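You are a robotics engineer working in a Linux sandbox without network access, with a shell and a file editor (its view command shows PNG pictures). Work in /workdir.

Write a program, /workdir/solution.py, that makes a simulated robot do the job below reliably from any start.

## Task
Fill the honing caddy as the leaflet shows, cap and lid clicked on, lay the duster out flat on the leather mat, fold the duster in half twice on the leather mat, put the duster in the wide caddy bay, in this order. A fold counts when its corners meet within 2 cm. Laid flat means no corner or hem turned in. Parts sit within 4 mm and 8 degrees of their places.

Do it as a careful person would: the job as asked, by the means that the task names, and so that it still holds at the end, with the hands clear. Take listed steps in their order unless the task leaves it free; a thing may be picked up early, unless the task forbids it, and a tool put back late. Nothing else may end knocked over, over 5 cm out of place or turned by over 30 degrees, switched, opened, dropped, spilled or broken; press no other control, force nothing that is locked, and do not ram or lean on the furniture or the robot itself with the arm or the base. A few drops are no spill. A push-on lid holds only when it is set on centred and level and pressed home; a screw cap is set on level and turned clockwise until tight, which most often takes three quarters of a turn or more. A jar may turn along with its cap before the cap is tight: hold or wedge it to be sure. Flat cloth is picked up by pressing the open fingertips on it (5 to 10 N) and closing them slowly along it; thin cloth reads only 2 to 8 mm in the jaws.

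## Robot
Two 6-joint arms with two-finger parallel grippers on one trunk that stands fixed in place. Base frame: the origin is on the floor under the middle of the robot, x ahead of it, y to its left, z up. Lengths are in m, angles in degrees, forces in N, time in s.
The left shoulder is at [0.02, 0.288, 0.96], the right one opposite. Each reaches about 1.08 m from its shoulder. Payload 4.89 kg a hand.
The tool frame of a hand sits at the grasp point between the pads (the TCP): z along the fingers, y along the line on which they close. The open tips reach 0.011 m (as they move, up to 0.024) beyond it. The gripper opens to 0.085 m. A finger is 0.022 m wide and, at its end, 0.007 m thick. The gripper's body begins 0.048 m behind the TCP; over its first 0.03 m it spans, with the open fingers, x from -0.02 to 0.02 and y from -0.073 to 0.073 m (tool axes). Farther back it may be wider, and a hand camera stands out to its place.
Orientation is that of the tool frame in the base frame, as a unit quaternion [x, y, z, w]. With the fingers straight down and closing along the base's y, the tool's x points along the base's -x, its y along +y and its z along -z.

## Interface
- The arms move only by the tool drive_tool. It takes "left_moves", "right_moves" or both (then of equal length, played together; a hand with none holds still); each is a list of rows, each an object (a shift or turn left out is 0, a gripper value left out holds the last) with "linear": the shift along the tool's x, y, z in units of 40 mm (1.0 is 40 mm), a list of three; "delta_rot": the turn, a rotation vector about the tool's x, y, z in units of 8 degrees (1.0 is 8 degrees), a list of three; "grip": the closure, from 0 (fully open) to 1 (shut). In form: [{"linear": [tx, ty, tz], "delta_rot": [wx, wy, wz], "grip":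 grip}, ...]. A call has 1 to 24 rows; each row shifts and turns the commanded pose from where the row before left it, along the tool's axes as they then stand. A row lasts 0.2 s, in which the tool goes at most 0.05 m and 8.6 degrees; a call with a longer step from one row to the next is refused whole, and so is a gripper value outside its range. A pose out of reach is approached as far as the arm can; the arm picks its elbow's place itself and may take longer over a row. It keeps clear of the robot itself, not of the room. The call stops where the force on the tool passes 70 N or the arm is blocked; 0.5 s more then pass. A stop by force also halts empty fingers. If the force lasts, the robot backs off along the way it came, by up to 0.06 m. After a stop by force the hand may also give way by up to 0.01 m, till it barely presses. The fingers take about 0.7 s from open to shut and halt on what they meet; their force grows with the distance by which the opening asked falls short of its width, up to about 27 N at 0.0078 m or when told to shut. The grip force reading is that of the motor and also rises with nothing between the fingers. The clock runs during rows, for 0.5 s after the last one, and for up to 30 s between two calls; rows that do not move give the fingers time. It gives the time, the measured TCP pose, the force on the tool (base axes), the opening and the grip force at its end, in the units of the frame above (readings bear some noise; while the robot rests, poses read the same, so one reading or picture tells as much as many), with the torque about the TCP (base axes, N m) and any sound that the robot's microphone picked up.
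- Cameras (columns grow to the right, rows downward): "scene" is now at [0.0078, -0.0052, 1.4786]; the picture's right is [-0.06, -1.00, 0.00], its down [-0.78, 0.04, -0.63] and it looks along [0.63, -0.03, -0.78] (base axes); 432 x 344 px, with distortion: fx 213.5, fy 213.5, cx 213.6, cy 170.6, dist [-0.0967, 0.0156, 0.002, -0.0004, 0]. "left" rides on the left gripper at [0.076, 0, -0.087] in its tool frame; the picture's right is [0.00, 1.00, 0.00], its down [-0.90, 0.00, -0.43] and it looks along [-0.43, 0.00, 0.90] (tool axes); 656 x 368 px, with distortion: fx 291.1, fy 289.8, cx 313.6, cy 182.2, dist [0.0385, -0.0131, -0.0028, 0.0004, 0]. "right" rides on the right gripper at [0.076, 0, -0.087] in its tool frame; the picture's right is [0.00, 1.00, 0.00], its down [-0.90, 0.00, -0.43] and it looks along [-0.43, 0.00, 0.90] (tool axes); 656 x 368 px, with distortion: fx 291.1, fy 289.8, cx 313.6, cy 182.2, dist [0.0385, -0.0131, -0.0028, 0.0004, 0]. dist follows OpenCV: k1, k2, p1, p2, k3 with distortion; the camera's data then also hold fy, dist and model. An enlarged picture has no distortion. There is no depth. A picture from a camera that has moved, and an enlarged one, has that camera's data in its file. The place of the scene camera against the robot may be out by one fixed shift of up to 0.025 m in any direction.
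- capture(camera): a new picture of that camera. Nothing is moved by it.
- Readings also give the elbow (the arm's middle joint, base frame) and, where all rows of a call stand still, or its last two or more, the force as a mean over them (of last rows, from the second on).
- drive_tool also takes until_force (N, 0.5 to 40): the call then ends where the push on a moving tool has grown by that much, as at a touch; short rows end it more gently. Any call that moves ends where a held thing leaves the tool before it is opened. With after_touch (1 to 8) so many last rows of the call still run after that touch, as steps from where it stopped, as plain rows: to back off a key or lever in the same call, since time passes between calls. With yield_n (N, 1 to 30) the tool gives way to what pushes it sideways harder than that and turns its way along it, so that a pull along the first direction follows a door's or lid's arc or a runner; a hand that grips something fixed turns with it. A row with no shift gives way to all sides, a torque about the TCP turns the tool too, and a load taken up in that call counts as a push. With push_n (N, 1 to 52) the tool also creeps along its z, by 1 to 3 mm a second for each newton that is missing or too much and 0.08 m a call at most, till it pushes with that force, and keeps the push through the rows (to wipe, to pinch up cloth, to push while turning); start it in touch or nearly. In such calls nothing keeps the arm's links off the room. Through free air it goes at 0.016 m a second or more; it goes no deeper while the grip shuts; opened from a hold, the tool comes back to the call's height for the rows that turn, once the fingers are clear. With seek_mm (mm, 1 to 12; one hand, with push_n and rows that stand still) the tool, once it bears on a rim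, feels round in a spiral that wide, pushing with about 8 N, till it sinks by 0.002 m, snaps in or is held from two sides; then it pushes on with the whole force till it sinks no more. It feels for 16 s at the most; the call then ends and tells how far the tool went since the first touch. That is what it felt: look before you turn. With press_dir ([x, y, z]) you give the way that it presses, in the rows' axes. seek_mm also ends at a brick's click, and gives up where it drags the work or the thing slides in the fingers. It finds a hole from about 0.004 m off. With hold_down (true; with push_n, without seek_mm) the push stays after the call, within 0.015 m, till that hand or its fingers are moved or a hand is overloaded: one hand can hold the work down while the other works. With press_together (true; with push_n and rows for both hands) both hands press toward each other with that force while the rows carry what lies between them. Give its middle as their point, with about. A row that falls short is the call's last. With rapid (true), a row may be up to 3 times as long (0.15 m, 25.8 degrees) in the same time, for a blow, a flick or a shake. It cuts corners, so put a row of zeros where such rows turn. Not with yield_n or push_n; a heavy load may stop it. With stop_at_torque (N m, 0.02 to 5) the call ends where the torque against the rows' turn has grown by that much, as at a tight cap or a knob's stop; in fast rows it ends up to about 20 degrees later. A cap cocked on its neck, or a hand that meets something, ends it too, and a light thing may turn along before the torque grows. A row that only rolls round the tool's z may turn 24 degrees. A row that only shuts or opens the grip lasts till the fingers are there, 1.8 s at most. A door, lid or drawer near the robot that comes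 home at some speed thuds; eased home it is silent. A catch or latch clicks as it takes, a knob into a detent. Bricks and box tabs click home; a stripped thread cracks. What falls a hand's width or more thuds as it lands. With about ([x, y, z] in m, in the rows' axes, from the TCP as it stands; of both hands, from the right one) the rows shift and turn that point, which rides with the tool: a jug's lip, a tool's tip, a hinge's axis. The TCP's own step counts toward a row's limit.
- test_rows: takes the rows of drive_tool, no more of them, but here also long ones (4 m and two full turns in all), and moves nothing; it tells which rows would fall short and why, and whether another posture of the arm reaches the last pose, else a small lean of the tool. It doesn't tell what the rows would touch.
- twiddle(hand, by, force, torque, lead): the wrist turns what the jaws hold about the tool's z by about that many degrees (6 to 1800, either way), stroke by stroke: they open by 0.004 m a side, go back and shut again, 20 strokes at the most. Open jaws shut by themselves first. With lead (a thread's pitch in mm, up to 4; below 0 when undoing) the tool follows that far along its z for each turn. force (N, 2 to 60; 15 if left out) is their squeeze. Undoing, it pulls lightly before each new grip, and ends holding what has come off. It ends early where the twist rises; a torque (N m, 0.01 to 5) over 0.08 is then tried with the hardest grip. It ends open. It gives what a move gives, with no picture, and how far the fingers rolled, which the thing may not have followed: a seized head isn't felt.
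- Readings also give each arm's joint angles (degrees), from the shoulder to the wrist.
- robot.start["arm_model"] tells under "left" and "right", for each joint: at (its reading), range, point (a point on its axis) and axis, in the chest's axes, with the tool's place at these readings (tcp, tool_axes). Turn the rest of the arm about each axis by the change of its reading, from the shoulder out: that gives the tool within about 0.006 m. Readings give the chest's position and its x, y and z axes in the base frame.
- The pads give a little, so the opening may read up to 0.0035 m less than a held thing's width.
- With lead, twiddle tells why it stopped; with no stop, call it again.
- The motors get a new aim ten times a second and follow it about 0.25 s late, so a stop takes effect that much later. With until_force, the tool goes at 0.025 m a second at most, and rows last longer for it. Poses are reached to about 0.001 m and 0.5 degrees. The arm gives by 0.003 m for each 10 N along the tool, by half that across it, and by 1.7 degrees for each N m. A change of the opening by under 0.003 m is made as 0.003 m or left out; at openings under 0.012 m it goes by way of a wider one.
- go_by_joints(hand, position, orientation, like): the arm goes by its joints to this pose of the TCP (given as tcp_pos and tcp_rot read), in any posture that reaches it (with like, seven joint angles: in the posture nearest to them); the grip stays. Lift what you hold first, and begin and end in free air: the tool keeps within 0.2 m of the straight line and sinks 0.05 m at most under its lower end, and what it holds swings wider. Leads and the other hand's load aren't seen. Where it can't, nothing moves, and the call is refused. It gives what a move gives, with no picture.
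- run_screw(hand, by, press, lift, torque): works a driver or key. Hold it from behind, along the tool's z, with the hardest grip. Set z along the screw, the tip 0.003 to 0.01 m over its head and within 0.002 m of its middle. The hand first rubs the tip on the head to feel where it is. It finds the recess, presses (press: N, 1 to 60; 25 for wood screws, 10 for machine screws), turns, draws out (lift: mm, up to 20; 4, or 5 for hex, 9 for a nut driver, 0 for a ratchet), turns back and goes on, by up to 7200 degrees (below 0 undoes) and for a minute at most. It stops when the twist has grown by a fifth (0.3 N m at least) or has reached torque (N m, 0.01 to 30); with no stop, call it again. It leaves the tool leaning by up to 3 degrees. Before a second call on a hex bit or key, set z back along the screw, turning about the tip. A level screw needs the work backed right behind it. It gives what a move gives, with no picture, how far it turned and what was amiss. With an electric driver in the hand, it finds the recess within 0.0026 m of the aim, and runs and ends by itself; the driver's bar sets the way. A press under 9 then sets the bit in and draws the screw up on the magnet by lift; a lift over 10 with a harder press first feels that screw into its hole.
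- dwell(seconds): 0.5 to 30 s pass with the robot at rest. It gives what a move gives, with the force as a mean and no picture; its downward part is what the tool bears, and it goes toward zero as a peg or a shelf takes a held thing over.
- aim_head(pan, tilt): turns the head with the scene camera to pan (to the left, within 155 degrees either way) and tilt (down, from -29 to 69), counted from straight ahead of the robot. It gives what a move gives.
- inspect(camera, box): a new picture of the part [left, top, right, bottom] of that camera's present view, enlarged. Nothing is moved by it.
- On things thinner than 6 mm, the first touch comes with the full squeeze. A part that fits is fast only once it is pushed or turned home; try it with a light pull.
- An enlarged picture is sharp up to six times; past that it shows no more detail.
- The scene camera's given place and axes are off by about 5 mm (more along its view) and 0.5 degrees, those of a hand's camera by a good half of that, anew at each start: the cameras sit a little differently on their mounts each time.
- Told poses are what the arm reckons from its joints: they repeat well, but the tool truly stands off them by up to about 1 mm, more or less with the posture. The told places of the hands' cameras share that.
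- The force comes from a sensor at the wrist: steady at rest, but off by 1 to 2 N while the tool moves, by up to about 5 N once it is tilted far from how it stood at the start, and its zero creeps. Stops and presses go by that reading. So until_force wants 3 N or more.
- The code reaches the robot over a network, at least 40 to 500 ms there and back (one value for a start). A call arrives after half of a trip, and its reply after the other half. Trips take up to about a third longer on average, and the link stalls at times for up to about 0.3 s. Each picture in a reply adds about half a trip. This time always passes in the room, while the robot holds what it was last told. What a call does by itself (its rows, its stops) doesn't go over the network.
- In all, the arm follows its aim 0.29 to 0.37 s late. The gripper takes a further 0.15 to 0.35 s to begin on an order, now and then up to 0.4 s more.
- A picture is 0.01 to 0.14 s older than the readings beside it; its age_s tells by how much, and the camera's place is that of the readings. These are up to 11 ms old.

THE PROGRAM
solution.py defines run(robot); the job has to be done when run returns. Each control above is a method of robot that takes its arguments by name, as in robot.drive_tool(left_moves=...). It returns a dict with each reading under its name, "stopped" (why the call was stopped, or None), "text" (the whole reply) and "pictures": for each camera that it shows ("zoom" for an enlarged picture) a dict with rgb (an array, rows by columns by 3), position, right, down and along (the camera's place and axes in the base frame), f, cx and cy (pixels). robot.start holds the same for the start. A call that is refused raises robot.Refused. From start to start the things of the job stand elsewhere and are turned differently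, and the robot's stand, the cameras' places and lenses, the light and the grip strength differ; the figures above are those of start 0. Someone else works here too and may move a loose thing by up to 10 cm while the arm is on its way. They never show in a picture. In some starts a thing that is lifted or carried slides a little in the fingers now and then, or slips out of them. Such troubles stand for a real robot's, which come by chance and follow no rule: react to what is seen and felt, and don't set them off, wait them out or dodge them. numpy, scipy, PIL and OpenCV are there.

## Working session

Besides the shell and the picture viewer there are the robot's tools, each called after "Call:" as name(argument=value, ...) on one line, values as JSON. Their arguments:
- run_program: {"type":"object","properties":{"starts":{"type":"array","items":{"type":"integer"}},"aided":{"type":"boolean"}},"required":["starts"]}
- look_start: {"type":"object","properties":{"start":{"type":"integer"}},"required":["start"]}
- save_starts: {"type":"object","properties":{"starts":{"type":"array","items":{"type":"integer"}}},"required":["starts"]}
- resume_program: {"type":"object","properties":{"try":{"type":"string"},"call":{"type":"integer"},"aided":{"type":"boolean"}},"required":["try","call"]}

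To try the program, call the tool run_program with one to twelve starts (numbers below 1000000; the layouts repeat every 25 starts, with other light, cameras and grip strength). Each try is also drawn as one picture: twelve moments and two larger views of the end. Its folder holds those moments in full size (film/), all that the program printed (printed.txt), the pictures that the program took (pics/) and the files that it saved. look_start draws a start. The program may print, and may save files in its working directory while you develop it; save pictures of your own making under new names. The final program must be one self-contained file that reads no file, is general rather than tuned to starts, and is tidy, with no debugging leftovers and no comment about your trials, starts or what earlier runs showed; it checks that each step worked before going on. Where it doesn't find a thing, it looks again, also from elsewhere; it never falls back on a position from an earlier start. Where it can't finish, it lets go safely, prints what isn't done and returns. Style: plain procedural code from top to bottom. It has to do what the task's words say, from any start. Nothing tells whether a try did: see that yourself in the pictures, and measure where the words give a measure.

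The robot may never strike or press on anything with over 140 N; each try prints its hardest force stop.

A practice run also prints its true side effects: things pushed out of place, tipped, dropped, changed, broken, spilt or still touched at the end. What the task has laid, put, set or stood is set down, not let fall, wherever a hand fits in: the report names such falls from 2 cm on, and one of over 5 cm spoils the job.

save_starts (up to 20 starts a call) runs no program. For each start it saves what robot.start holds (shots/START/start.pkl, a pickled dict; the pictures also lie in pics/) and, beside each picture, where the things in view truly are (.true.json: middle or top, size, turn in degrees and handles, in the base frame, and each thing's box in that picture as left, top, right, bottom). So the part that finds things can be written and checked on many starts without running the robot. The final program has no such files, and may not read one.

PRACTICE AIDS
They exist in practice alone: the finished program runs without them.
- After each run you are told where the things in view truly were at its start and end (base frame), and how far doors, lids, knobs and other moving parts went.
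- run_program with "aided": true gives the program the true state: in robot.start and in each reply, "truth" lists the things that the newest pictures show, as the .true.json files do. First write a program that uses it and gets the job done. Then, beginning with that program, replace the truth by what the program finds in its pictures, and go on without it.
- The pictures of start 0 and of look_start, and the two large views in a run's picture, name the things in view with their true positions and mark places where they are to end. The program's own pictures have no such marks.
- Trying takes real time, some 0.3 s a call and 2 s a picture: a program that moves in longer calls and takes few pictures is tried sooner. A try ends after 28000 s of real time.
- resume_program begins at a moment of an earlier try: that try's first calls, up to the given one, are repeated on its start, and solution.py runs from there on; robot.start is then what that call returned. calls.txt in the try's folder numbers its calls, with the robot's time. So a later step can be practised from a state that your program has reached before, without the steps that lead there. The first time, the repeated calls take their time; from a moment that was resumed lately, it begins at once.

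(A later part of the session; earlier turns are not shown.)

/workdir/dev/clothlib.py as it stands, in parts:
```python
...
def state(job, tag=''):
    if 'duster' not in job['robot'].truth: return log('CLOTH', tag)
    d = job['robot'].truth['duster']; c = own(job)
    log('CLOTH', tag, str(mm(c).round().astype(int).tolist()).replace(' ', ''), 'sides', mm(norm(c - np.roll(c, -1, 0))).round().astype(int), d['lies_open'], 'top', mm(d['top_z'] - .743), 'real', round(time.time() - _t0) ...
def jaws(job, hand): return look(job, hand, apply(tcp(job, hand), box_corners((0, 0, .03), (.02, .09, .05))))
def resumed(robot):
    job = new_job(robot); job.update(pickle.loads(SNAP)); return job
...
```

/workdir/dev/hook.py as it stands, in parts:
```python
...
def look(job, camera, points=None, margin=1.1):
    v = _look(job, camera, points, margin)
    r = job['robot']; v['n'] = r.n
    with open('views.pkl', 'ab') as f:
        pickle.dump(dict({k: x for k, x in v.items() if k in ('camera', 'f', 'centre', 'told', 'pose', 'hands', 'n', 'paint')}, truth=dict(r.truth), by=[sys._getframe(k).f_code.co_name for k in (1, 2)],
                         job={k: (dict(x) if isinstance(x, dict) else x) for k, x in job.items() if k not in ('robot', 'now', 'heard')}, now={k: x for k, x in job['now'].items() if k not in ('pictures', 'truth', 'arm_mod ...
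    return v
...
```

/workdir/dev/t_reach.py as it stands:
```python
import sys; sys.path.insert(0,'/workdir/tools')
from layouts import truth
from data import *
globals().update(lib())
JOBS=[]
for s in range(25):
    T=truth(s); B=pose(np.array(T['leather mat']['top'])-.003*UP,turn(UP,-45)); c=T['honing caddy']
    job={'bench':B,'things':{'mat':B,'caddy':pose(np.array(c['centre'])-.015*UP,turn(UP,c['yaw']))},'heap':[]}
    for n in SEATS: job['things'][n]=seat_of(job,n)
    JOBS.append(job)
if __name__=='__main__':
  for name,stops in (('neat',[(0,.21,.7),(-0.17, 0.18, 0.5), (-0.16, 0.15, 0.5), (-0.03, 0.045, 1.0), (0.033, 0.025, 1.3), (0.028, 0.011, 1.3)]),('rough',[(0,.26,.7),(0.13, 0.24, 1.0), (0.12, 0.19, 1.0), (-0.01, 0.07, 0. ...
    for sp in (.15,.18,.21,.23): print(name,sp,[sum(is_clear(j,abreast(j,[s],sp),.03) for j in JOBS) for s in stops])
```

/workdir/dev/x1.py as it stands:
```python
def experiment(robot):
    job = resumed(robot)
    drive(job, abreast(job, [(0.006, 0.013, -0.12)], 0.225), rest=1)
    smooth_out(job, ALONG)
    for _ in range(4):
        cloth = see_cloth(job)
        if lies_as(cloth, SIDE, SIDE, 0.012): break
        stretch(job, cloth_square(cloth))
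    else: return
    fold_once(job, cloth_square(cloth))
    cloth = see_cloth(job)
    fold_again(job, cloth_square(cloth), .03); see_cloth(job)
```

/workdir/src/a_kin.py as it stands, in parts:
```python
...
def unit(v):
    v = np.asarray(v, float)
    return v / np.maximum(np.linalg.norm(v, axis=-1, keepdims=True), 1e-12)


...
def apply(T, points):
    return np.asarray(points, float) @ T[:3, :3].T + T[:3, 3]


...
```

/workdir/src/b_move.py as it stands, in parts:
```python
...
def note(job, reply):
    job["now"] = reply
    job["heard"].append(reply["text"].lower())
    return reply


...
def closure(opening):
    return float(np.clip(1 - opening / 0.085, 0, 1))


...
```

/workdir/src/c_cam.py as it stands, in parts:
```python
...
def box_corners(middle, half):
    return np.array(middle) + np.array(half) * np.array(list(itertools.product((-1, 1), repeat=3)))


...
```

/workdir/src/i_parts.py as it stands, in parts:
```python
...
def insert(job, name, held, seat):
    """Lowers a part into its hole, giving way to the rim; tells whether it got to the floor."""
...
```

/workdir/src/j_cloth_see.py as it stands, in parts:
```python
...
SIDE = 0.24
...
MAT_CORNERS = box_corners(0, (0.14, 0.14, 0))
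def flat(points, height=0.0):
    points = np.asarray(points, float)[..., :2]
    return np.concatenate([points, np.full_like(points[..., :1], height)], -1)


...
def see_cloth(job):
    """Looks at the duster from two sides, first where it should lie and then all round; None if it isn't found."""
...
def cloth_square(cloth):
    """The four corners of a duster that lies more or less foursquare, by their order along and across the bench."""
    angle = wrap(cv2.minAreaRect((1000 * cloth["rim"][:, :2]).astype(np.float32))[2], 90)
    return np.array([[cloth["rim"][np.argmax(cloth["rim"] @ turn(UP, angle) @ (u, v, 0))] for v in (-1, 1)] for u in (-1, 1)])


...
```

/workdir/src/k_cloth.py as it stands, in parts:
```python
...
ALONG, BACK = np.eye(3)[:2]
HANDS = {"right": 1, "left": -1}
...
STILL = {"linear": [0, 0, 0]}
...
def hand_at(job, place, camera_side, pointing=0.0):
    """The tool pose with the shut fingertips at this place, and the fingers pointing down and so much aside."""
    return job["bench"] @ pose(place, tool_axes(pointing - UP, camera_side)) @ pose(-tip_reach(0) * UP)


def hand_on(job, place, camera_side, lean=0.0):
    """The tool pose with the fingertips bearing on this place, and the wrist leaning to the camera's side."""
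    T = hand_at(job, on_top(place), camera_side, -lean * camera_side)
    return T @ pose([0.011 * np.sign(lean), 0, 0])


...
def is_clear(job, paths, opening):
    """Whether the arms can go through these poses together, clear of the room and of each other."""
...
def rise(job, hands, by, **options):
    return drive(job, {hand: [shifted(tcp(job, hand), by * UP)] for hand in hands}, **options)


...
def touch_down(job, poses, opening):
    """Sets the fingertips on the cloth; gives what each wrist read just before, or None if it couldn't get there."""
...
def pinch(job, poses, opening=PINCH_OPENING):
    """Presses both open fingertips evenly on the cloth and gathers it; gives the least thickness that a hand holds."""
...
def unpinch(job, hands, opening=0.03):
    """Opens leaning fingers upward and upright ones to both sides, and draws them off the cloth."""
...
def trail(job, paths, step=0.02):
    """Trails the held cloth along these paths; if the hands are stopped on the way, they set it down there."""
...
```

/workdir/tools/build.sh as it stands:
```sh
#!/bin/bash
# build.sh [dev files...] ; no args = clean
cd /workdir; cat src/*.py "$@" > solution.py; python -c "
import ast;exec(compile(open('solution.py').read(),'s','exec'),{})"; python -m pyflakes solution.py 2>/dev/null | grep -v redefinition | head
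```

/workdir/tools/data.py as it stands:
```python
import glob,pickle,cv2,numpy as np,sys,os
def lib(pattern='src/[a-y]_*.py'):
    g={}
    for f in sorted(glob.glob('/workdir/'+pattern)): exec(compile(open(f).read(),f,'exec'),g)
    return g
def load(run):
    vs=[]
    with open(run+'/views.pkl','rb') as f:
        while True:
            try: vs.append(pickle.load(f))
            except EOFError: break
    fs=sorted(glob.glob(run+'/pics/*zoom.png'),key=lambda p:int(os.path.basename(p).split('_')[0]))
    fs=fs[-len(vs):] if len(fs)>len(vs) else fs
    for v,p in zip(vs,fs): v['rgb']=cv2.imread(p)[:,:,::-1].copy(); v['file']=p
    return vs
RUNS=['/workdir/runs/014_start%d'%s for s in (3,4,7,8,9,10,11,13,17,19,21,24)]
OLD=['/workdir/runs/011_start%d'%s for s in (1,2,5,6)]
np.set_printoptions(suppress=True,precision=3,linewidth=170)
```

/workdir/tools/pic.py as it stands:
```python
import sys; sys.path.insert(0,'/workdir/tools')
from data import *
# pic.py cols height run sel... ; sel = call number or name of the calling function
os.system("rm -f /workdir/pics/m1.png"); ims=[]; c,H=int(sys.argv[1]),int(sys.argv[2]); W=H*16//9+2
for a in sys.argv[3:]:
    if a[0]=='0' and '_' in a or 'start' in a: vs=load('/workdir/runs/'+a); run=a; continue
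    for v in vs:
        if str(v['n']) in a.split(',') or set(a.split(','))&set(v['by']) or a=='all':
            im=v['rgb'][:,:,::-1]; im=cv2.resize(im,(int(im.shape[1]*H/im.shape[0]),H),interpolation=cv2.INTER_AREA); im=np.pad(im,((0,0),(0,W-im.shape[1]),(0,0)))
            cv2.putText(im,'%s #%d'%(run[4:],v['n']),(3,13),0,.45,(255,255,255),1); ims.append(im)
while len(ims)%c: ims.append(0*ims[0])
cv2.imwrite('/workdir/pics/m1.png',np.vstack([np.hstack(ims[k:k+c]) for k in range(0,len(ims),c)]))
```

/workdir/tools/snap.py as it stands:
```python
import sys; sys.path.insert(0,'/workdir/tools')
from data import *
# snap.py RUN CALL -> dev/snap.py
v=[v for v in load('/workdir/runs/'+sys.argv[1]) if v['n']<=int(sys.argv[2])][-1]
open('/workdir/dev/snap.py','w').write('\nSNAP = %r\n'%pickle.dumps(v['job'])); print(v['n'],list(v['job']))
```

Call:
resume_program(try="025_start0", call=141, aided=true)

```text
start 0: the program ran to its end; ended at 410 s after 64 calls; force stops 0; side effects: none; picture: runs/030_start0/film.png
truly, at the start (base frame, m): honing caddy middle [0.845, -0.231, 0.755], turned -42.0 degrees; coarse bench stone middle [0.736, -0.326, 0.761], turned -47.0 degrees; coarse slip stone middle [0.796, -0.433, 0.746], turned 0.0 degrees; medium bench stone middle [0.613, -0.2, 0.761], turned -38.0 degrees; medium slip stone middle [0.698, -0.377, 0.746], turned -135.0 degrees; fine bench stone middle [0.939, -0.603, 0.761], turned -161.0 degrees; fine slip stone middle [0.623, -0.312, 0.746], turned -135.0 degrees; brass wire brush middle [0.87, -0.542, 0.746], turned -129.0 degrees; honing oil bottle middle [1.028, -0.412, 0.79], turned 98.0 degrees; polishing paste pot middle [1.102, -0.459, 0.764], turned 71.0 degrees; nozzle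 cap middle [0.577, -0.114, 0.754], turned -62.0 degrees; paste pot lid middle [0.487, -0.163, 0.746], turned 53.0 degrees; duster middle [0.421, -0.048, 0.754], its own corners [[0.529, -0.089, 0.749], [0.482, -0.117, 0.744], [0.306, -0.001, 0.741], [0.477, 0.046, 0.741]], 41% lying open; leather mat top [0.651, 0.092, 0.743], turned -45.0 degrees; wide caddy bay top [0.79, -0.182, 0.748], turned -42.0 degrees
truly, at the end (base frame, m): honing caddy middle [0.845, -0.231, 0.755], turned -42.0 degrees; honing oil bottle middle [1.028, -0.412, 0.79], turned 98.0 degrees; nozzle cap middle [0.577, -0.114, 0.754], turned -62.0 degrees; duster middle [0.675, 0.08, 0.765], its own corners [[0.684, 0.065, 0.744], [0.584, 0.077, 0.744], [0.669, 0.119, 0.743], [0.691, 0.078, 0.744]], 27% lying open; leather mat top [0.651, 0.092, 0.743], turned -45.0 degrees; wide caddy bay top [0.79, -0.182, 0.748], turned -42.0 degrees
calls 60 real 340 cpu 2
```

```bash
cd /workdir; grep -E 'CLOTH|PINCH|!!' runs/030_start0/log.txt | grep -v touch$ | cut -c1-260; N=0,9 python tools/seq.py .8 030_start0
```

```text
#3 CLOTH down [[32,-126,4],[-109,-120,21],[-122,117,6],[34,120,4]] sides [143 238 156 246] 0.66 top 40.0 real 18
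#11 !! travel failed left [ 330.  360. 1030.]
#12 !! travel failed left [ 330.  360. 1030.]
#16 CLOTH area 0.97 [213 225 241 240] [[127,-118,4],[-90,-122,25],[-112,113,7],[113,117,11]] sides [217 236 225 235] 0.91 top 22.0 real 75
#28 CLOTH area 1.03 [243 231 232 238] [[127,-118,4],[-106,-127,13],[-121,106,6],[109,113,13]] sides [233 233 230 232] 0.95 top 13.0 real 107
#36  PINCH 2.1 r 11.5 l 2.1
#38  CLOTH hang [[78,-114,4],[-45,-124,15],[-49,108,4],[38,124,6]] sides [125 233  88 241] 0.48 top 105.0 real 173
#44 CLOTH area 0.53 [126 118 236 244] [[66,-97,4],[40,-112,4],[24,129,4],[24,138,14]] sides [ 30 242  14 239] 0.51 top 16.0 real 217
#53  PINCH 2.1 r 2.1
#55  CLOTH hang [[34,-36,4],[-5,-92,4],[-10,98,4],[-12,92,12]] sides [ 68 190  10 137] 0.27 top 104.0 real 305
#60 CLOTH area 0.26 [157  95 135  86] [[42,7,4],[-37,-56,4],[-7,34,3],[38,21,4]] sides [101  95  46  15] 0.27 top 68.0 real 340
```

View /workdir/pics/m1.png

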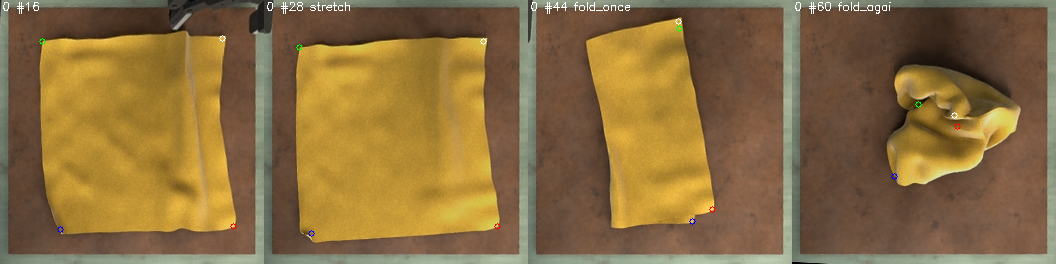

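```bash
cd /workdir; sed -n '/^#7 /,/^#13/p;/^#29/,/^#57/p' runs/030_start0/log.txt | cut -c1-200; python tools/pic.py 3 330 030_start0 28,38,55,44,37,54
```

```text
#7 . 299.7 {} l1 [736.8 161.3 778.8] F[-0.1 -1.2  1. ] g14.1 r1 [576.1   4.1 770.1] F[-0.3  0.4  0.3] g14.1 
#8 . 300.9 {'until_force': 4} r6 [576.1   4.3 769.9] F[-0.4  0.3  1.3] g14.1 !! stopped in row 3 (right hand): touch
#9 . 302.7 {'until_force': 4} l6 [736.6 161.1 769.9] F[0.7 0.1 1.7] g14.1 !! stopped in row 6 (left hand): touch
#10 . 308.2 {'push_n': 6} l24 [784.4 114.  752.4] F[-3.5  2.8  7.4] g84.0 r24 [623.9 -42.4 751.9] F[-4.1  4.2  7.7] g84.0 
#11 . 309.9 {} l5 [784.8 112.7 809.2] F[ 0.3 -0.6 -0.1] g84.0 r5 [624.6 -43.6 808.7] F[-0.1  0.4 -0.5] g84.8 
#11 !! travel failed left [ 330.  360. 1030.]
#12 . 312.9 {'rapid': True} r10 [ 451.1 -600.2 1049.1] F[ 0.2  0.1 -0.6] g30.4 
#12 !! travel failed left [ 330.  360. 1030.]
#13 . 316.0 {'rapid': True} r11 [ 661.3   14.5 1079.3] F[-0.1  0.2  0.8] g85.3 
#29  . 339.4 {'rapid': True} r5 [575.2   9.9 828.8] F[-0.1  0.6  0. ] g72.0 
#30  . 342.7 {'rapid': True} l12 [717.7 166.2 827.5] F[ 0.7 -0.7  0.4] g72.0 
#31  . 344.4 {} l5 [717.  164.5 773.5] F[ 0.2 -0.5  0.8] g72.0 r5 [575.4  10.1 773. ] F[-0.2 -0.1  0.3] g72.0 
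#32  . 346.3 {'until_force': 5} r5 [575.2  10.9 759.6] F[-0.4  0.4  1.9] g72.0 !! stopped in row 5 (right hand): touch
#33  . 348.1 {'until_force': 5} l5 [717.  164.5 760.1] F[-0.1  0.7  2.5] g72.0 !! stopped in row 5 (left hand): touch
#34  . 349.7 {'push_n': 8} l4 [716.9 164.5 759.6] F[0.8 0.4 8.8] g72.9 r4 [575.3  10.8 759.2] F[-1.6 -1.1  7.8] g72.9 
#35  . 358.2 {'push_n': 8} l12 [716.9 164.5 768.4] F[-1.1  0.1  8.1] g4.4 r12 [575.6  11.8 768.2] F[-1.5  1.1  7.9] g12.0 
#36  . 360.4 {} l4 [717.  164.5 773. ] F[ 0.5 -0.3 -0.6] g2.1 r4 [575.8  11.2 771.5] F[-0.3  0.  -0.3] g11.5 
#36  PINCH 2.1 r 11.5 l 2.1
#37  . 362.2 {} l5 [717.1 164.3 842.9] F[ 1.  -0.4 -0.7] g2.1 r5 [575.2  10.9 841.5] F[-0.1  0.3 -0.3] g11.5 
#38  CLOTH hang [[78,-114,4],[-45,-124,15],[-49,108,4],[38,124,6]] sides [125 233  88 241] 0.48 top 105.0 real 173
#39  . 367.5 {} l22 [681.4 204.7 767.8] F[ 2.   0.2 -0.2] g2.1 r22 [535.1  58.1 767.8] F[ 1.8 -3.6  2.6] g11.5 
#39 < fold_once True 
#40 . 370.5 {'rapid': True} l11 [ 330.   361.4 1028.5] F[0.  0.4 0.4] g30.0 
#41 . 372.7 {'rapid': True} r7 [ 687.7   33.1 1066.2] F[ 0.  -0.2  0.3] g85.3 
#43 . 374.4 {'rapid': True} r4 [ 596.9  124.4 1067.8] F[-0.7 -0.6  0.8] g85.3 
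#44 CLOTH area 0.53 [126 118 236 244] [[66,-97,4],[40,-112,4],[24,129,4],[24,138,14]] sides [ 30 242  14 239] 0.51 top 16.0 real 217
#44 > fold_again
#45  . 376.9 {'rapid': True} r7 [620.3 125.3 828.4] F[-0.2  0.3  0.5] g72.5 
#46  . 378.6 {} r5 [621.3 125.3 772.8] F[-0.3  0.1  0.3] g72.5 
#47  . 380.5 {'until_force': 5} r5 [621.3 125.5 759.8] F[-0.3  0.3  1.6] g72.5 !! stopped in row 5 (right hand): touch
#48  . 382.0 {'push_n': 8} r4 [621.4 125.9 759.1] F[-1.1 -0.4  7.8] g73.3 
#49  . 383.6 {'push_n': 8} r4 [621.4 125.9 759.1] F[-0.9 -0.1  7.9] g73.3 
#50  . 385.1 {'push_n': 8} r4 [621.5 126.2 759.1] F[0.  0.6 7.8] g73.5 
#51  . 386.7 {'push_n': 8} r4 [621.2 125.8 759.1] F[0.3 0.5 7.7] g73.3 
#52  . 397.6 {'push_n': 8} r12 [621.9 125.9 768. ] F[-0.8 -2.2  9.1] g4.0 
#53  . 399.2 {} r4 [621.  126.1 771.3] F[-0.2  0.6 -0.7] g2.1 
#53  PINCH 2.1 r 2.1
#54  . 400.9 {} r5 [620.8 125.9 841.1] F[-0.1  0.1 -0.8] g2.1 
#55  CLOTH hang [[34,-36,4],[-5,-92,4],[-10,98,4],[-12,92,12]] sides [ 68 190  10 137] 0.27 top 104.0 real 305
#56  . 405.4 {} r18 [551.7  34.2 770.1] F[ 1.   0.6 -0.7] g2.1 
#56 < fold_again True 
#57 . 408.2 {'rapid': True} r10 [ 662.5   32.2 1068.2] F[0.1 0.5 0.1] g85.3 
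```

View /workdir/pics/m1.png

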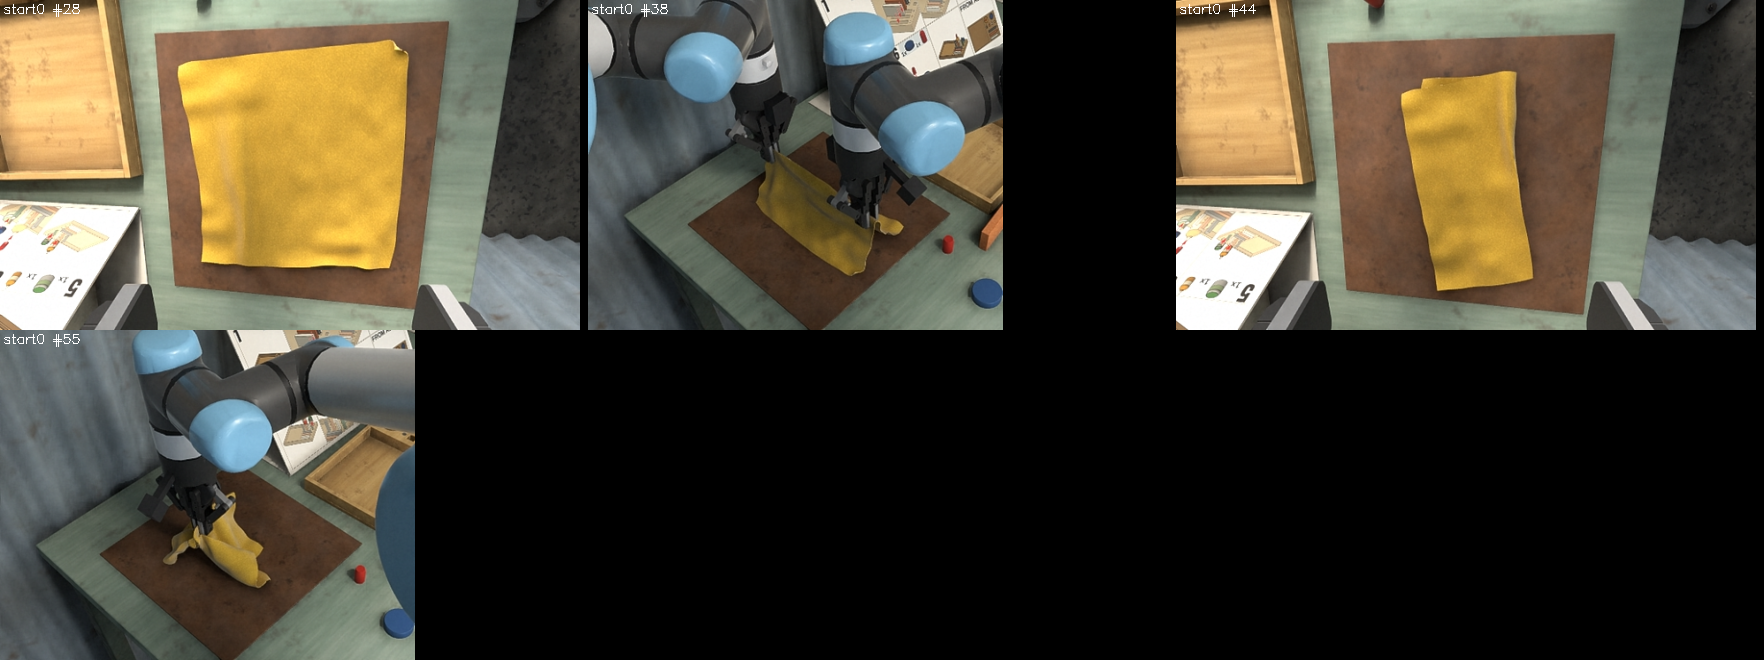

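```bash
cd /workdir
cat runs/02[45]*/log.txt | grep PINCH | awk '{print $5; print $7}' | sort -n | awk '{printf "%s ", $1}' | fold -w 200; echo; sed -n '1,3p;42,46p;183,187p' runs/030_start0/calls.txt; wc -l runs/030_start0/calls.txt
```

```text
1.5 1.5 1.6 1.6 1.6 1.6 1.9 1.9 1.9 2.0 2.0 2.0 2.0 2.0 2.0 2.0 2.0 2.0 2.0 2.0 2.0 2.0 2.0 2.0 2.0 2.0 2.0 2.0 2.0 2.0 2.0 2.0 2.0 2.0 2.0 2.0 2.0 2.0 2.0 2.0 2.0 2.0 2.0 2.0 2.0 2.0 2.0 2.0 2.0 2.1 
2.1 2.1 2.1 2.1 2.1 2.1 2.1 2.1 2.1 2.1 2.1 2.2 2.2 2.3 2.3 2.3 2.3 2.3 2.3 2.3 2.3 2.3 2.3 2.3 2.3 2.3 2.3 2.3 2.3 2.4 2.4 2.4 2.4 2.4 2.4 2.4 2.4 2.4 2.4 2.4 2.4 2.4 2.4 2.4 2.4 2.4 2.4 2.4 2.4 2.4 
2.4 2.4 2.4 2.4 2.4 2.4 2.4 2.4 2.4 2.4 2.4 2.4 2.4 2.5 2.5 2.5 2.5 2.5 2.5 2.5 2.5 2.5 2.5 2.5 2.5 2.7 2.7 2.7 2.7 2.7 2.7 2.8 2.8 2.8 2.8 2.8 2.8 2.9 2.9 2.9 2.9 2.9 2.9 2.9 2.9 2.9 3.1 3.2 3.2 3.2 
3.2 3.2 3.2 3.2 3.2 3.2 3.2 3.2 3.3 3.3 3.6 3.6 4.0 4.0 4.4 7.1 9.1 10.3 10.4 10.8 10.9 11.3 11.6 11.6 30.4 30.4 30.4 30.4 32.8 32.8 42.8 43.2 67.1 67.5 71.6 71.6 72.0 72.5 72.5 72.5 74.2 74.2 74.5 74
.5 80.6 80.8 81.4 81.6 85.1 85.1 
1 2.7 s drive_tool
2 2.8 s inspect
3 4.1 s drive_tool
42 85.9 s drive_tool
43 87.8 s drive_tool
44 87.9 s inspect
45 89.6 s drive_tool
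46 89.7 s inspect
183 362.3 s inspect
184 367.5 s drive_tool
185 370.5 s drive_tool
186 372.7 s drive_tool
187 372.8 s inspect
205 runs/030_start0/calls.txt
```

```bash
cd /workdir; python tools/snap.py 030_start0 44; cat > dev/x1.py <<'EOF'
def experiment(robot):
    job = resumed(robot); job['cloth near'] = MAT_CORNERS
    def tell(tag):
        jaws(job, 'right'); look(job, 'scene', apply(job['bench'], box_corners((0, 0, .05), (.1, .13, .05)))); state(job, tag)
    square = cloth_square(see_cloth(job))
    spine, hems = square.mean(1)
    across = unit(hems - spine)
    for inset in (0.006, 0.035, 0.06):
        pinch(job, {"right": hand_on(job, spine + inset * across, -across)}); tell('pinched')
        if inset < .05:
            rise(job, ['right'], 0.03, step=0.015, rest=1); tell('lifted'); rise(job, ['right'], -0.03, step=0.015, rest=1)
            unpinch(job, ['right'], .025)
    rise(job, ["right"], 0.07, step=0.015); tell('up')
    aside = (inset - SIDE / 4) * ALONG
    stops = [(0.01, 0.11, 0.1), (0.03, 0.11, 0.3), (-0.02, 0.07, 0.7), (-0.09, 0.014, 1.2)]
    trail(job, {"right": [hand_at(job, flat(aside + far * BACK, height), -ALONG, lean * BACK) for far, height, lean in stops]}, 0.015)
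    unpinch(job, ['right']); see_cloth(job)
EOF
tools/build.sh dev/hook.py dev/clothlib.py dev/snap.py dev/x1.py
```

```text
44 ['things', 'seated', 'heap', 'paint', 'mount error', 'head', 'bench', 'cloth near']
```

Call:
resume_program(try="030_start0", call=189, aided=true)

```text
start 0: the program ran to its end; ended at 459 s after 60 calls; force stops 0; side effects: none; picture: runs/031_start0/film.png
truly, at the start (base frame, m): honing caddy middle [0.845, -0.231, 0.755], turned -42.0 degrees; coarse bench stone middle [0.736, -0.326, 0.761], turned -47.0 degrees; coarse slip stone middle [0.796, -0.433, 0.746], turned 0.0 degrees; medium bench stone middle [0.613, -0.2, 0.761], turned -38.0 degrees; medium slip stone middle [0.698, -0.377, 0.746], turned -135.0 degrees; fine bench stone middle [0.939, -0.603, 0.761], turned -161.0 degrees; fine slip stone middle [0.623, -0.312, 0.746], turned -135.0 degrees; brass wire brush middle [0.87, -0.542, 0.746], turned -129.0 degrees; honing oil bottle middle [1.028, -0.412, 0.79], turned 98.0 degrees; polishing paste pot middle [1.102, -0.459, 0.764], turned 71.0 degrees; nozzle cap middle [0.577, -0.114, 0.754], turned -62.0 degrees; paste pot lid middle [0.487, -0.163, 0.746], turned 53.0 degrees; duster middle [0.421, -0.048, 0.754], its own corners [[0.529, -0.089, 0.749], [0.482, -0.117, 0.744], [0.306, -0.001, 0.741], [0.477, 0.046, 0.741]], 41% lying open; leather mat top [0.651, 0.092, 0.743], turned -45.0 degrees; wide caddy bay top [0.79, -0.182, 0.748], turned -42.0 degrees
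truly, at the end (base frame, m): honing caddy middle [0.845, -0.231, 0.755], turned -42.0 degrees; medium bench stone middle [0.613, -0.2, 0.761], turned -38.0 degrees; honing oil bottle middle [1.028, -0.412, 0.79], turned 98.0 degrees; nozzle cap middle [0.577, -0.114, 0.754], turned -62.0 degrees; paste pot lid middle [0.487, -0.163, 0.746], turned 53.0 degrees; duster middle [0.588, 0.042, 0.756], its own corners [[0.632, 0.021, 0.744], [0.637, 0.092, 0.754], [0.67, 0.075, 0.744], [0.636, 0.06, 0.766]], 25% lying open; leather mat top [0.651, 0.092, 0.743], turned -45.0 degrees; wide caddy bay top [0.79, -0.182, 0.748], turned -42.0 degrees
calls 56 real 483 cpu 2
```

```bash
cd /workdir; grep -E 'CLOTH|PINCH|!!' runs/031_start0/log.txt | grep -v touch$ | cut -c1-260; python tools/pic.py 4 200 031_start0 all
```

```text
#4 CLOTH area 0.53 [125 119 235 245] [[66,-97,4],[40,-112,4],[24,129,4],[24,138,14]] sides [ 30 242  14 239] 0.51 top 16.0 real 194
#11 PINCH 2.3 r 2.3
#13 CLOTH pinched [[55,-69,7],[17,-106,4],[3,123,4],[5,117,16]] sides [ 53 230  14 193] 0.37 top 37.0 real 246
#16 CLOTH lifted [[51,-61,4],[18,-99,4],[4,118,4],[7,110,15]] sides [ 51 218  14 176] 0.35 top 62.0 real 254
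#18 CLOTH down [[54,-63,4],[18,-99,4],[4,118,4],[6,111,15]] sides [ 52 218  14 180] 0.37 top 39.0 real 261
#27 PINCH 3.2 r 3.2
#29 CLOTH pinched [[40,-49,5],[-3,-87,4],[-12,113,4],[-30,92,8]] sides [ 57 200  28 157] 0.3 top 50.0 real 327
#32 CLOTH lifted [[33,-46,7],[-3,-87,4],[-14,105,4],[-32,86,7]] sides [ 55 193  26 147] 0.27 top 80.0 real 338
#34 CLOTH down [[37,-52,4],[-3,-87,4],[-14,105,4],[-30,89,12]] sides [ 53 193  23 156] 0.29 top 51.0 real 348
#42 PINCH 2.7 r 2.7
#44 CLOTH pinched [[33,-35,10],[-3,-87,4],[-7,105,4],[-27,60,10]] sides [ 63 192  49 113] 0.28 top 62.0 real 422
#47 CLOTH up [[30,-24,42],[-8,-51,4],[-1,67,4],[-20,44,41]] sides [ 60 118  47  84] 0.17 top 132.0 real 436
#48 CLOTH hang [[30,-23,42],[-8,-51,4],[-1,67,4],[-20,44,41]] sides [ 61 118  47  84] 0.17 top 131.0 real 437
#50 CLOTH down [[36,-61,3],[-8,-13,18],[26,0,8],[0,-45,35]] sides [67 38 58 51] 0.21 top 51.0 real 466
#56 CLOTH area 0.25 [111  78 128 135] [[36,-61,4],[-10,-8,14],[25,4,4],[11,-31,26]] sides [72 38 43 45] 0.25 top 43.0 real 483
```

View /workdir/pics/m1.png

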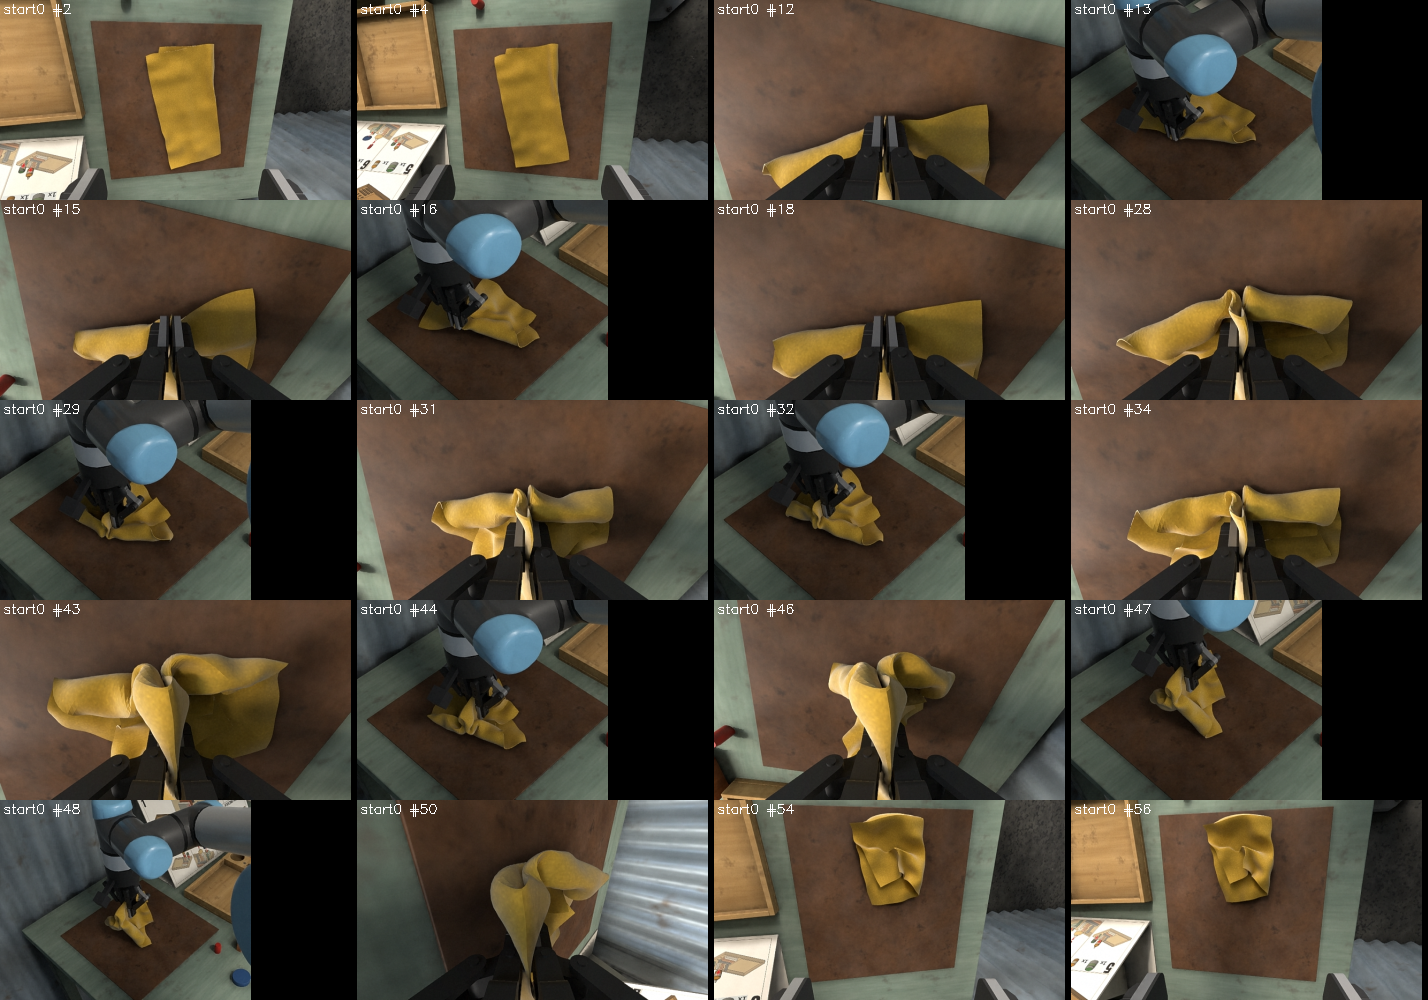

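```bash
cd /workdir; cat > /tmp/t.py <<'EOF'
import sys; sys.path.insert(0,'/workdir/dev')
from t_reach import *
def ab(job, stops, spacing, mid, sl, sr):
    splay={'left':sl,'right':sr}
    return {hand: [hand_at(job, flat(far * BACK + (mid+side * spacing / 2) * ALONG, height + 0.01 * abs(splay[hand])), side * ALONG, lean * BACK - side*splay[hand] * ALONG) for far, height, lean in stops] for hand, side in HANDS.items()}
stops=[(0,.003,0),(0,.08,0),(.02,.115,.2),(.06,.115,.4),(0.01,.07,.7),(-.06,.014,1.0)]
for mid in (0,-.06):
  for sl,sr in ((0,.6),(.2,.4),(.3,.3),(.4,.2),(.6,0),(.4,.4),(.6,.3),(.3,.6),(.6,.6),(.9,0)):
    print(mid,sl,sr,[sum(is_clear(j,ab(j,[s],.094,mid,sl,sr),.072 if s[1]<.01 else 0.) for j in JOBS[::2]) for s in stops])
EOF
python /tmp/t.py; cat > dev/x1.py <<'EOF'
def experiment(robot):
    job = resumed(robot); job['cloth near'] = MAT_CORNERS
    def tell(tag):
        jaws(job, 'right'); look(job, 'scene', apply(job['bench'], box_corners((0, 0, .05), (.1, .13, .05)))); state(job, tag)
    square = cloth_square(see_cloth(job))
    spine, hems = square.mean(1)
    across = unit(hems - spine)
    pinch(job, {"right": hand_on(job, spine + .088 * across, across)}); tell('pinched')
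    rise(job, ['right'], 0.04, step=0.015, rest=1); tell('lifted')
EOF
tools/build.sh dev/hook.py dev/clothlib.py dev/snap.py dev/x1.py
```

```text
0 0 0.6 [13, 13, 13, 13, 13, 13]
0 0.2 0.4 [13, 13, 13, 13, 13, 13]
0 0.3 0.3 [13, 13, 13, 13, 13, 13]
0 0.4 0.2 [13, 13, 13, 13, 13, 13]
0 0.6 0 [13, 13, 13, 13, 13, 13]
0 0.4 0.4 [13, 13, 13, 13, 13, 13]
0 0.6 0.3 [13, 13, 13, 13, 13, 13]
0 0.3 0.6 [13, 13, 13, 13, 13, 13]
0 0.6 0.6 [13, 13, 13, 13, 13, 13]
0 0.9 0 [13, 13, 13, 13, 13, 13]
-0.06 0 0.6 [13, 13, 13, 13, 13, 13]
-0.06 0.2 0.4 [13, 13, 13, 13, 13, 13]
-0.06 0.3 0.3 [13, 13, 13, 13, 13, 13]
-0.06 0.4 0.2 [13, 13, 13, 13, 13, 13]
-0.06 0.6 0 [13, 13, 13, 13, 13, 13]
-0.06 0.4 0.4 [13, 13, 13, 13, 13, 13]
-0.06 0.6 0.3 [13, 13, 13, 13, 13, 13]
-0.06 0.3 0.6 [13, 13, 13, 13, 13, 13]
-0.06 0.6 0.6 [13, 13, 13, 13, 13, 13]
-0.06 0.9 0 [13, 13, 13, 13, 13, 13]
```

Call:
resume_program(try="030_start0", call=189, aided=true)

```text
start 0: the program ran to its end; ended at 400 s after 19 calls; force stops 0; side effects: duster is still touched; picture: runs/032_start0/film.png
truly, at the start (base frame, m): honing caddy middle [0.845, -0.231, 0.755], turned -42.0 degrees; coarse bench stone middle [0.736, -0.326, 0.761], turned -47.0 degrees; coarse slip stone middle [0.796, -0.433, 0.746], turned 0.0 degrees; medium bench stone middle [0.613, -0.2, 0.761], turned -38.0 degrees; medium slip stone middle [0.698, -0.377, 0.746], turned -135.0 degrees; fine bench stone middle [0.939, -0.603, 0.761], turned -161.0 degrees; fine slip stone middle [0.623, -0.312, 0.746], turned -135.0 degrees; brass wire brush middle [0.87, -0.542, 0.746], turned -129.0 degrees; honing oil bottle middle [1.028, -0.412, 0.79], turned 98.0 degrees; polishing paste pot middle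 [1.102, -0.459, 0.764], turned 71.0 degrees; nozzle cap middle [0.577, -0.114, 0.754], turned -62.0 degrees; paste pot lid middle [0.487, -0.163, 0.746], turned 53.0 degrees; duster middle [0.421, -0.048, 0.754], its own corners [[0.529, -0.089, 0.749], [0.482, -0.117, 0.744], [0.306, -0.001, 0.741], [0.477, 0.046, 0.741]], 41% lying open; leather mat top [0.651, 0.092, 0.743], turned -45.0 degrees; wide caddy bay top [0.79, -0.182, 0.748], turned -42.0 degrees
truly, at the end (base frame, m): honing caddy middle [0.845, -0.231, 0.755], turned -42.0 degrees; medium bench stone middle [0.613, -0.2, 0.761], turned -38.0 degrees; nozzle cap middle [0.577, -0.114, 0.754], turned -62.0 degrees; paste pot lid middle [0.487, -0.163, 0.746], turned 53.0 degrees; duster middle [0.652, 0.102, 0.76], its own corners [[0.683, 0.014, 0.744], [0.599, -0.018, 0.744], [0.757, 0.164, 0.744], [0.746, 0.129, 0.753]], 45% lying open; leather mat top [0.651, 0.092, 0.743], turned -45.0 degrees; wide caddy bay top [0.79, -0.182, 0.748], turned -42.0 degrees; honing caddy leaflet middle [1.039, -0.093, 0.873], turned -45.0 degrees
calls 15 real 68 cpu 1
```

```bash
cd /workdir; cat runs/032_start0/log.txt | grep -v touch$ | cut -c1-260; python tools/pic.py 2 300 032_start0 tell
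```

```text
#1 . 377.7 {'rapid': True} r4 [ 662.5   13.8 1076.5] F[-0.5  0.1 -0.2] g85.3 
#3 . 379.5 {'rapid': True} r4 [ 598.2  132.5 1078.7] F[-0.3 -0.7  0.4] g85.3 
#4 CLOTH area 0.53 [126 118 236 243] [[66,-97,4],[40,-112,4],[24,129,4],[24,138,14]] sides [ 30 242  14 239] 0.51 top 16.0 real 9
#5 . 382.4 {'rapid': True} r9 [669.5  92.3 828.4] F[-0.1  0.2  0.1] g72.5 
#6 . 384.1 {} r5 [669.6  93.9 773.1] F[-0.2  0.3  0.5] g72.5 
#8 . 387.5 {'push_n': 8} r4 [669.6  94.  759.2] F[-0.2 -0.8  7.9] g73.3 
#9 . 395.8 {'push_n': 8} r12 [670.   93.8 768.3] F[-0.1 -1.2  7.8] g4.8 
#10 . 397.4 {} r4 [669.4  93.7 772.1] F[-0.1  0.1 -0.1] g2.1 
#10 PINCH 2.1 r 2.1
#12 CLOTH pinched [[70,-58,4],[40,-112,4],[24,128,4],[32,108,16]] sides [ 61 241  25 172] 0.46 top 34.0 real 59
#13 . 399.3 {} r4 [669.2  93.7 811.9] F[-0.1  0.1 -0.6] g2.1 
#15 CLOTH lifted [[77,-30,4],[40,-112,4],[24,128,4],[40,96,13]] sides [ 90 241  38 131] 0.45 top 74.0 real 68
```

View /workdir/pics/m1.png

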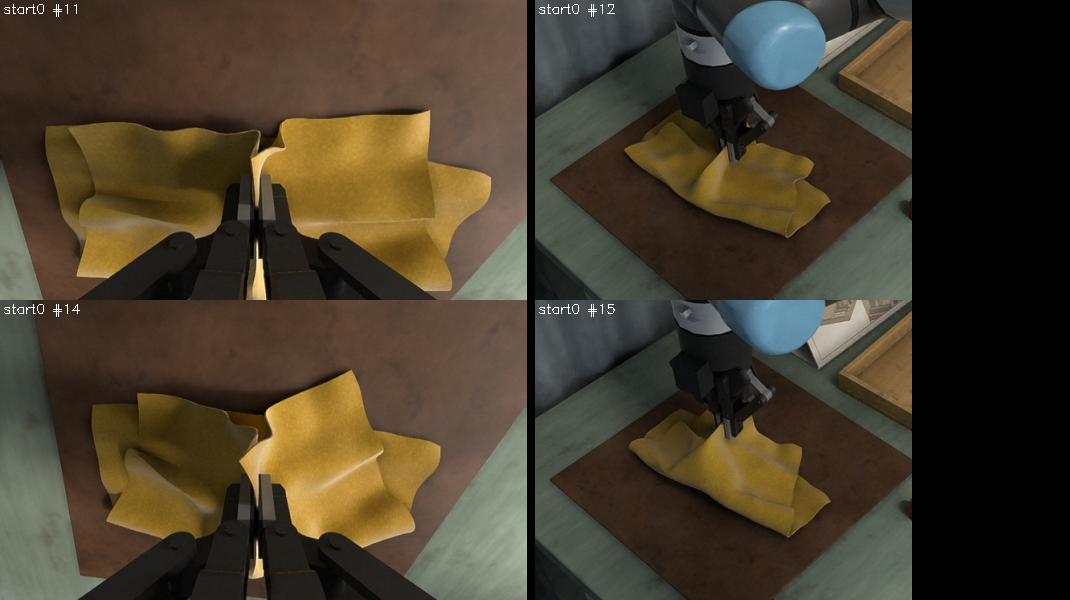

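```bash
cd /workdir; cat > dev/x1.py <<'EOF'
def experiment(robot):
    job = resumed(robot); job['cloth near'] = MAT_CORNERS
    def tell(tag):
        jaws(job, 'right'); state(job, tag)
    square = cloth_square(see_cloth(job))
    spine, hems = square.mean(1)
    across = unit(hems - spine)
    for lean, push in ((0, 20), (.35, 8), (.35, 20), (0, 35)):
        touch_down(job, {"right": hand_on(job, spine + .075 * across, across, lean)}, .072)
        note(job, robot.drive_tool(right_moves=[STILL] * 5 + [{'grip': closure(w)} for w in (.064, .056, .048)], push_n=push)); tell('%s %s' % (lean, push))
        note(job, robot.drive_tool(right_moves=[{'grip': closure(w)} for w in (.056, .064, .072)], push_n=push))
        rise(job, ['right'], 0.04, step=0.015, rest=1); tell('back')
EOF
tools/build.sh dev/hook.py dev/clothlib.py dev/snap.py dev/x1.py
```

```text
(no output)
```

Call:
resume_program(try="030_start0", call=189, aided=true)

```text
start 0: the program ran to its end; ended at 439 s after 40 calls; force stops 0; side effects: duster is still touched; picture: runs/033_start0/film.png
truly, at the start (base frame, m): honing caddy middle [0.845, -0.231, 0.755], turned -42.0 degrees; coarse bench stone middle [0.736, -0.326, 0.761], turned -47.0 degrees; coarse slip stone middle [0.796, -0.433, 0.746], turned 0.0 degrees; medium bench stone middle [0.613, -0.2, 0.761], turned -38.0 degrees; medium slip stone middle [0.698, -0.377, 0.746], turned -135.0 degrees; fine bench stone middle [0.939, -0.603, 0.761], turned -161.0 degrees; fine slip stone middle [0.623, -0.312, 0.746], turned -135.0 degrees; brass wire brush middle [0.87, -0.542, 0.746], turned -129.0 degrees; honing oil bottle middle [1.028, -0.412, 0.79], turned 98.0 degrees; polishing paste pot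 middle [1.102, -0.459, 0.764], turned 71.0 degrees; nozzle cap middle [0.577, -0.114, 0.754], turned -62.0 degrees; paste pot lid middle [0.487, -0.163, 0.746], turned 53.0 degrees; duster middle [0.421, -0.048, 0.754], its own corners [[0.529, -0.089, 0.749], [0.482, -0.117, 0.744], [0.306, -0.001, 0.741], [0.477, 0.046, 0.741]], 41% lying open; leather mat top [0.651, 0.092, 0.743], turned -45.0 degrees; wide caddy bay top [0.79, -0.182, 0.748], turned -42.0 degrees
truly, at the end (base frame, m): honing caddy middle [0.845, -0.231, 0.755], turned -42.0 degrees; medium bench stone middle [0.613, -0.2, 0.761], turned -38.0 degrees; honing oil bottle middle [1.028, -0.412, 0.79], turned 98.0 degrees; polishing paste pot middle [1.102, -0.459, 0.764], turned 71.0 degrees; nozzle cap middle [0.577, -0.114, 0.754], turned -62.0 degrees; paste pot lid middle [0.487, -0.163, 0.746], turned 53.0 degrees; duster middle [0.649, 0.105, 0.751], its own corners [[0.663, 0.005, 0.744], [0.599, -0.018, 0.744], [0.757, 0.164, 0.744], [0.741, 0.147, 0.754]], 45% lying open; leather mat top [0.651, 0.092, 0.743], turned -45.0 degrees; wide caddy bay top [0.79, -0.182, 0.748], turned -42.0 degrees; honing caddy leaflet middle [1.039, -0.093, 0.873], turned -45.0 degrees
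calls 36 real 201 cpu 1
```

```bash
cd /workdir; grep -E 'CLOTH|push_n' runs/033_start0/log.txt | cut -c1-260
```

```text
#4 CLOTH area 0.53 [125 119 235 244] [[66,-97,4],[40,-112,4],[24,129,4],[24,138,14]] sides [ 30 242  14 239] 0.51 top 16.0 real 11
#8 . 389.7 {'push_n': 20} r8 [659.6 101.3 763.6] F[-1.4 -2.7 21.7] g52.1 
#9 CLOTH 0 20 [[64,-80,4],[40,-112,4],[25,128,4],[26,128,13]] sides [ 40 241   9 212] 0.47 top 24.0 real 46
#10 . 392.2 {'push_n': 20} r3 [659.1 101.2 756.9] F[-1.2  0.  13.9] g75.2 
#12 CLOTH back [[67,-80,4],[40,-112,4],[25,128,4],[30,128,14]] sides [ 42 241  11 211] 0.5 top 17.0 real 62
#16 . 401.4 {'push_n': 8} r8 [671.7  91.8 767.7] F[-2.1 -0.2 10.6] g46.4 
#17 CLOTH 0.35 8 [[71,-72,4],[40,-112,4],[24,128,4],[34,120,14]] sides [ 50 240  16 196] 0.49 top 21.0 real 88
#18 . 403.7 {'push_n': 8} r3 [670.7  92.2 762.1] F[0.6 0.  7.1] g72.9 
#20 CLOTH back [[70,-71,4],[40,-112,4],[25,128,4],[29,127,15]] sides [ 51 241  12 202] 0.5 top 17.0 real 103
#24 . 413.3 {'push_n': 20} r8 [671.   94.2 766.8] F[ 0.7 -1.5 21.5] g50.8 
#25 CLOTH 0.35 20 [[70,-70,4],[40,-112,4],[24,128,4],[31,121,15]] sides [ 52 240  14 195] 0.49 top 24.0 real 124
#26 . 417.2 {'push_n': 20} r3 [668.9  94.6 760. ] F[-1.7 -0.7 14.9] g75.2 
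#28 CLOTH back [[69,-69,4],[40,-112,4],[25,128,4],[30,123,15]] sides [ 52 241  13 197] 0.49 top 18.0 real 138
#32 . 425.9 {'push_n': 35} r8 [659.9 102.7 762.5] F[-5.  -1.3 43.1] g60.5 
#33 CLOTH 0 35 [[70,-66,4],[40,-112,4],[24,128,4],[28,125,15]] sides [ 55 240  12 195] 0.49 top 24.0 real 154
#34 . 437.0 {'push_n': 35} r3 [660.  101.4 728.3] F[-3.7 -2.9 33.8] g88.0 
#36 CLOTH back [[69,-51,4],[40,-112,4],[24,128,4],[24,105,14]] sides [ 68 241  25 162] 0.45 top 49.0 real 201
```

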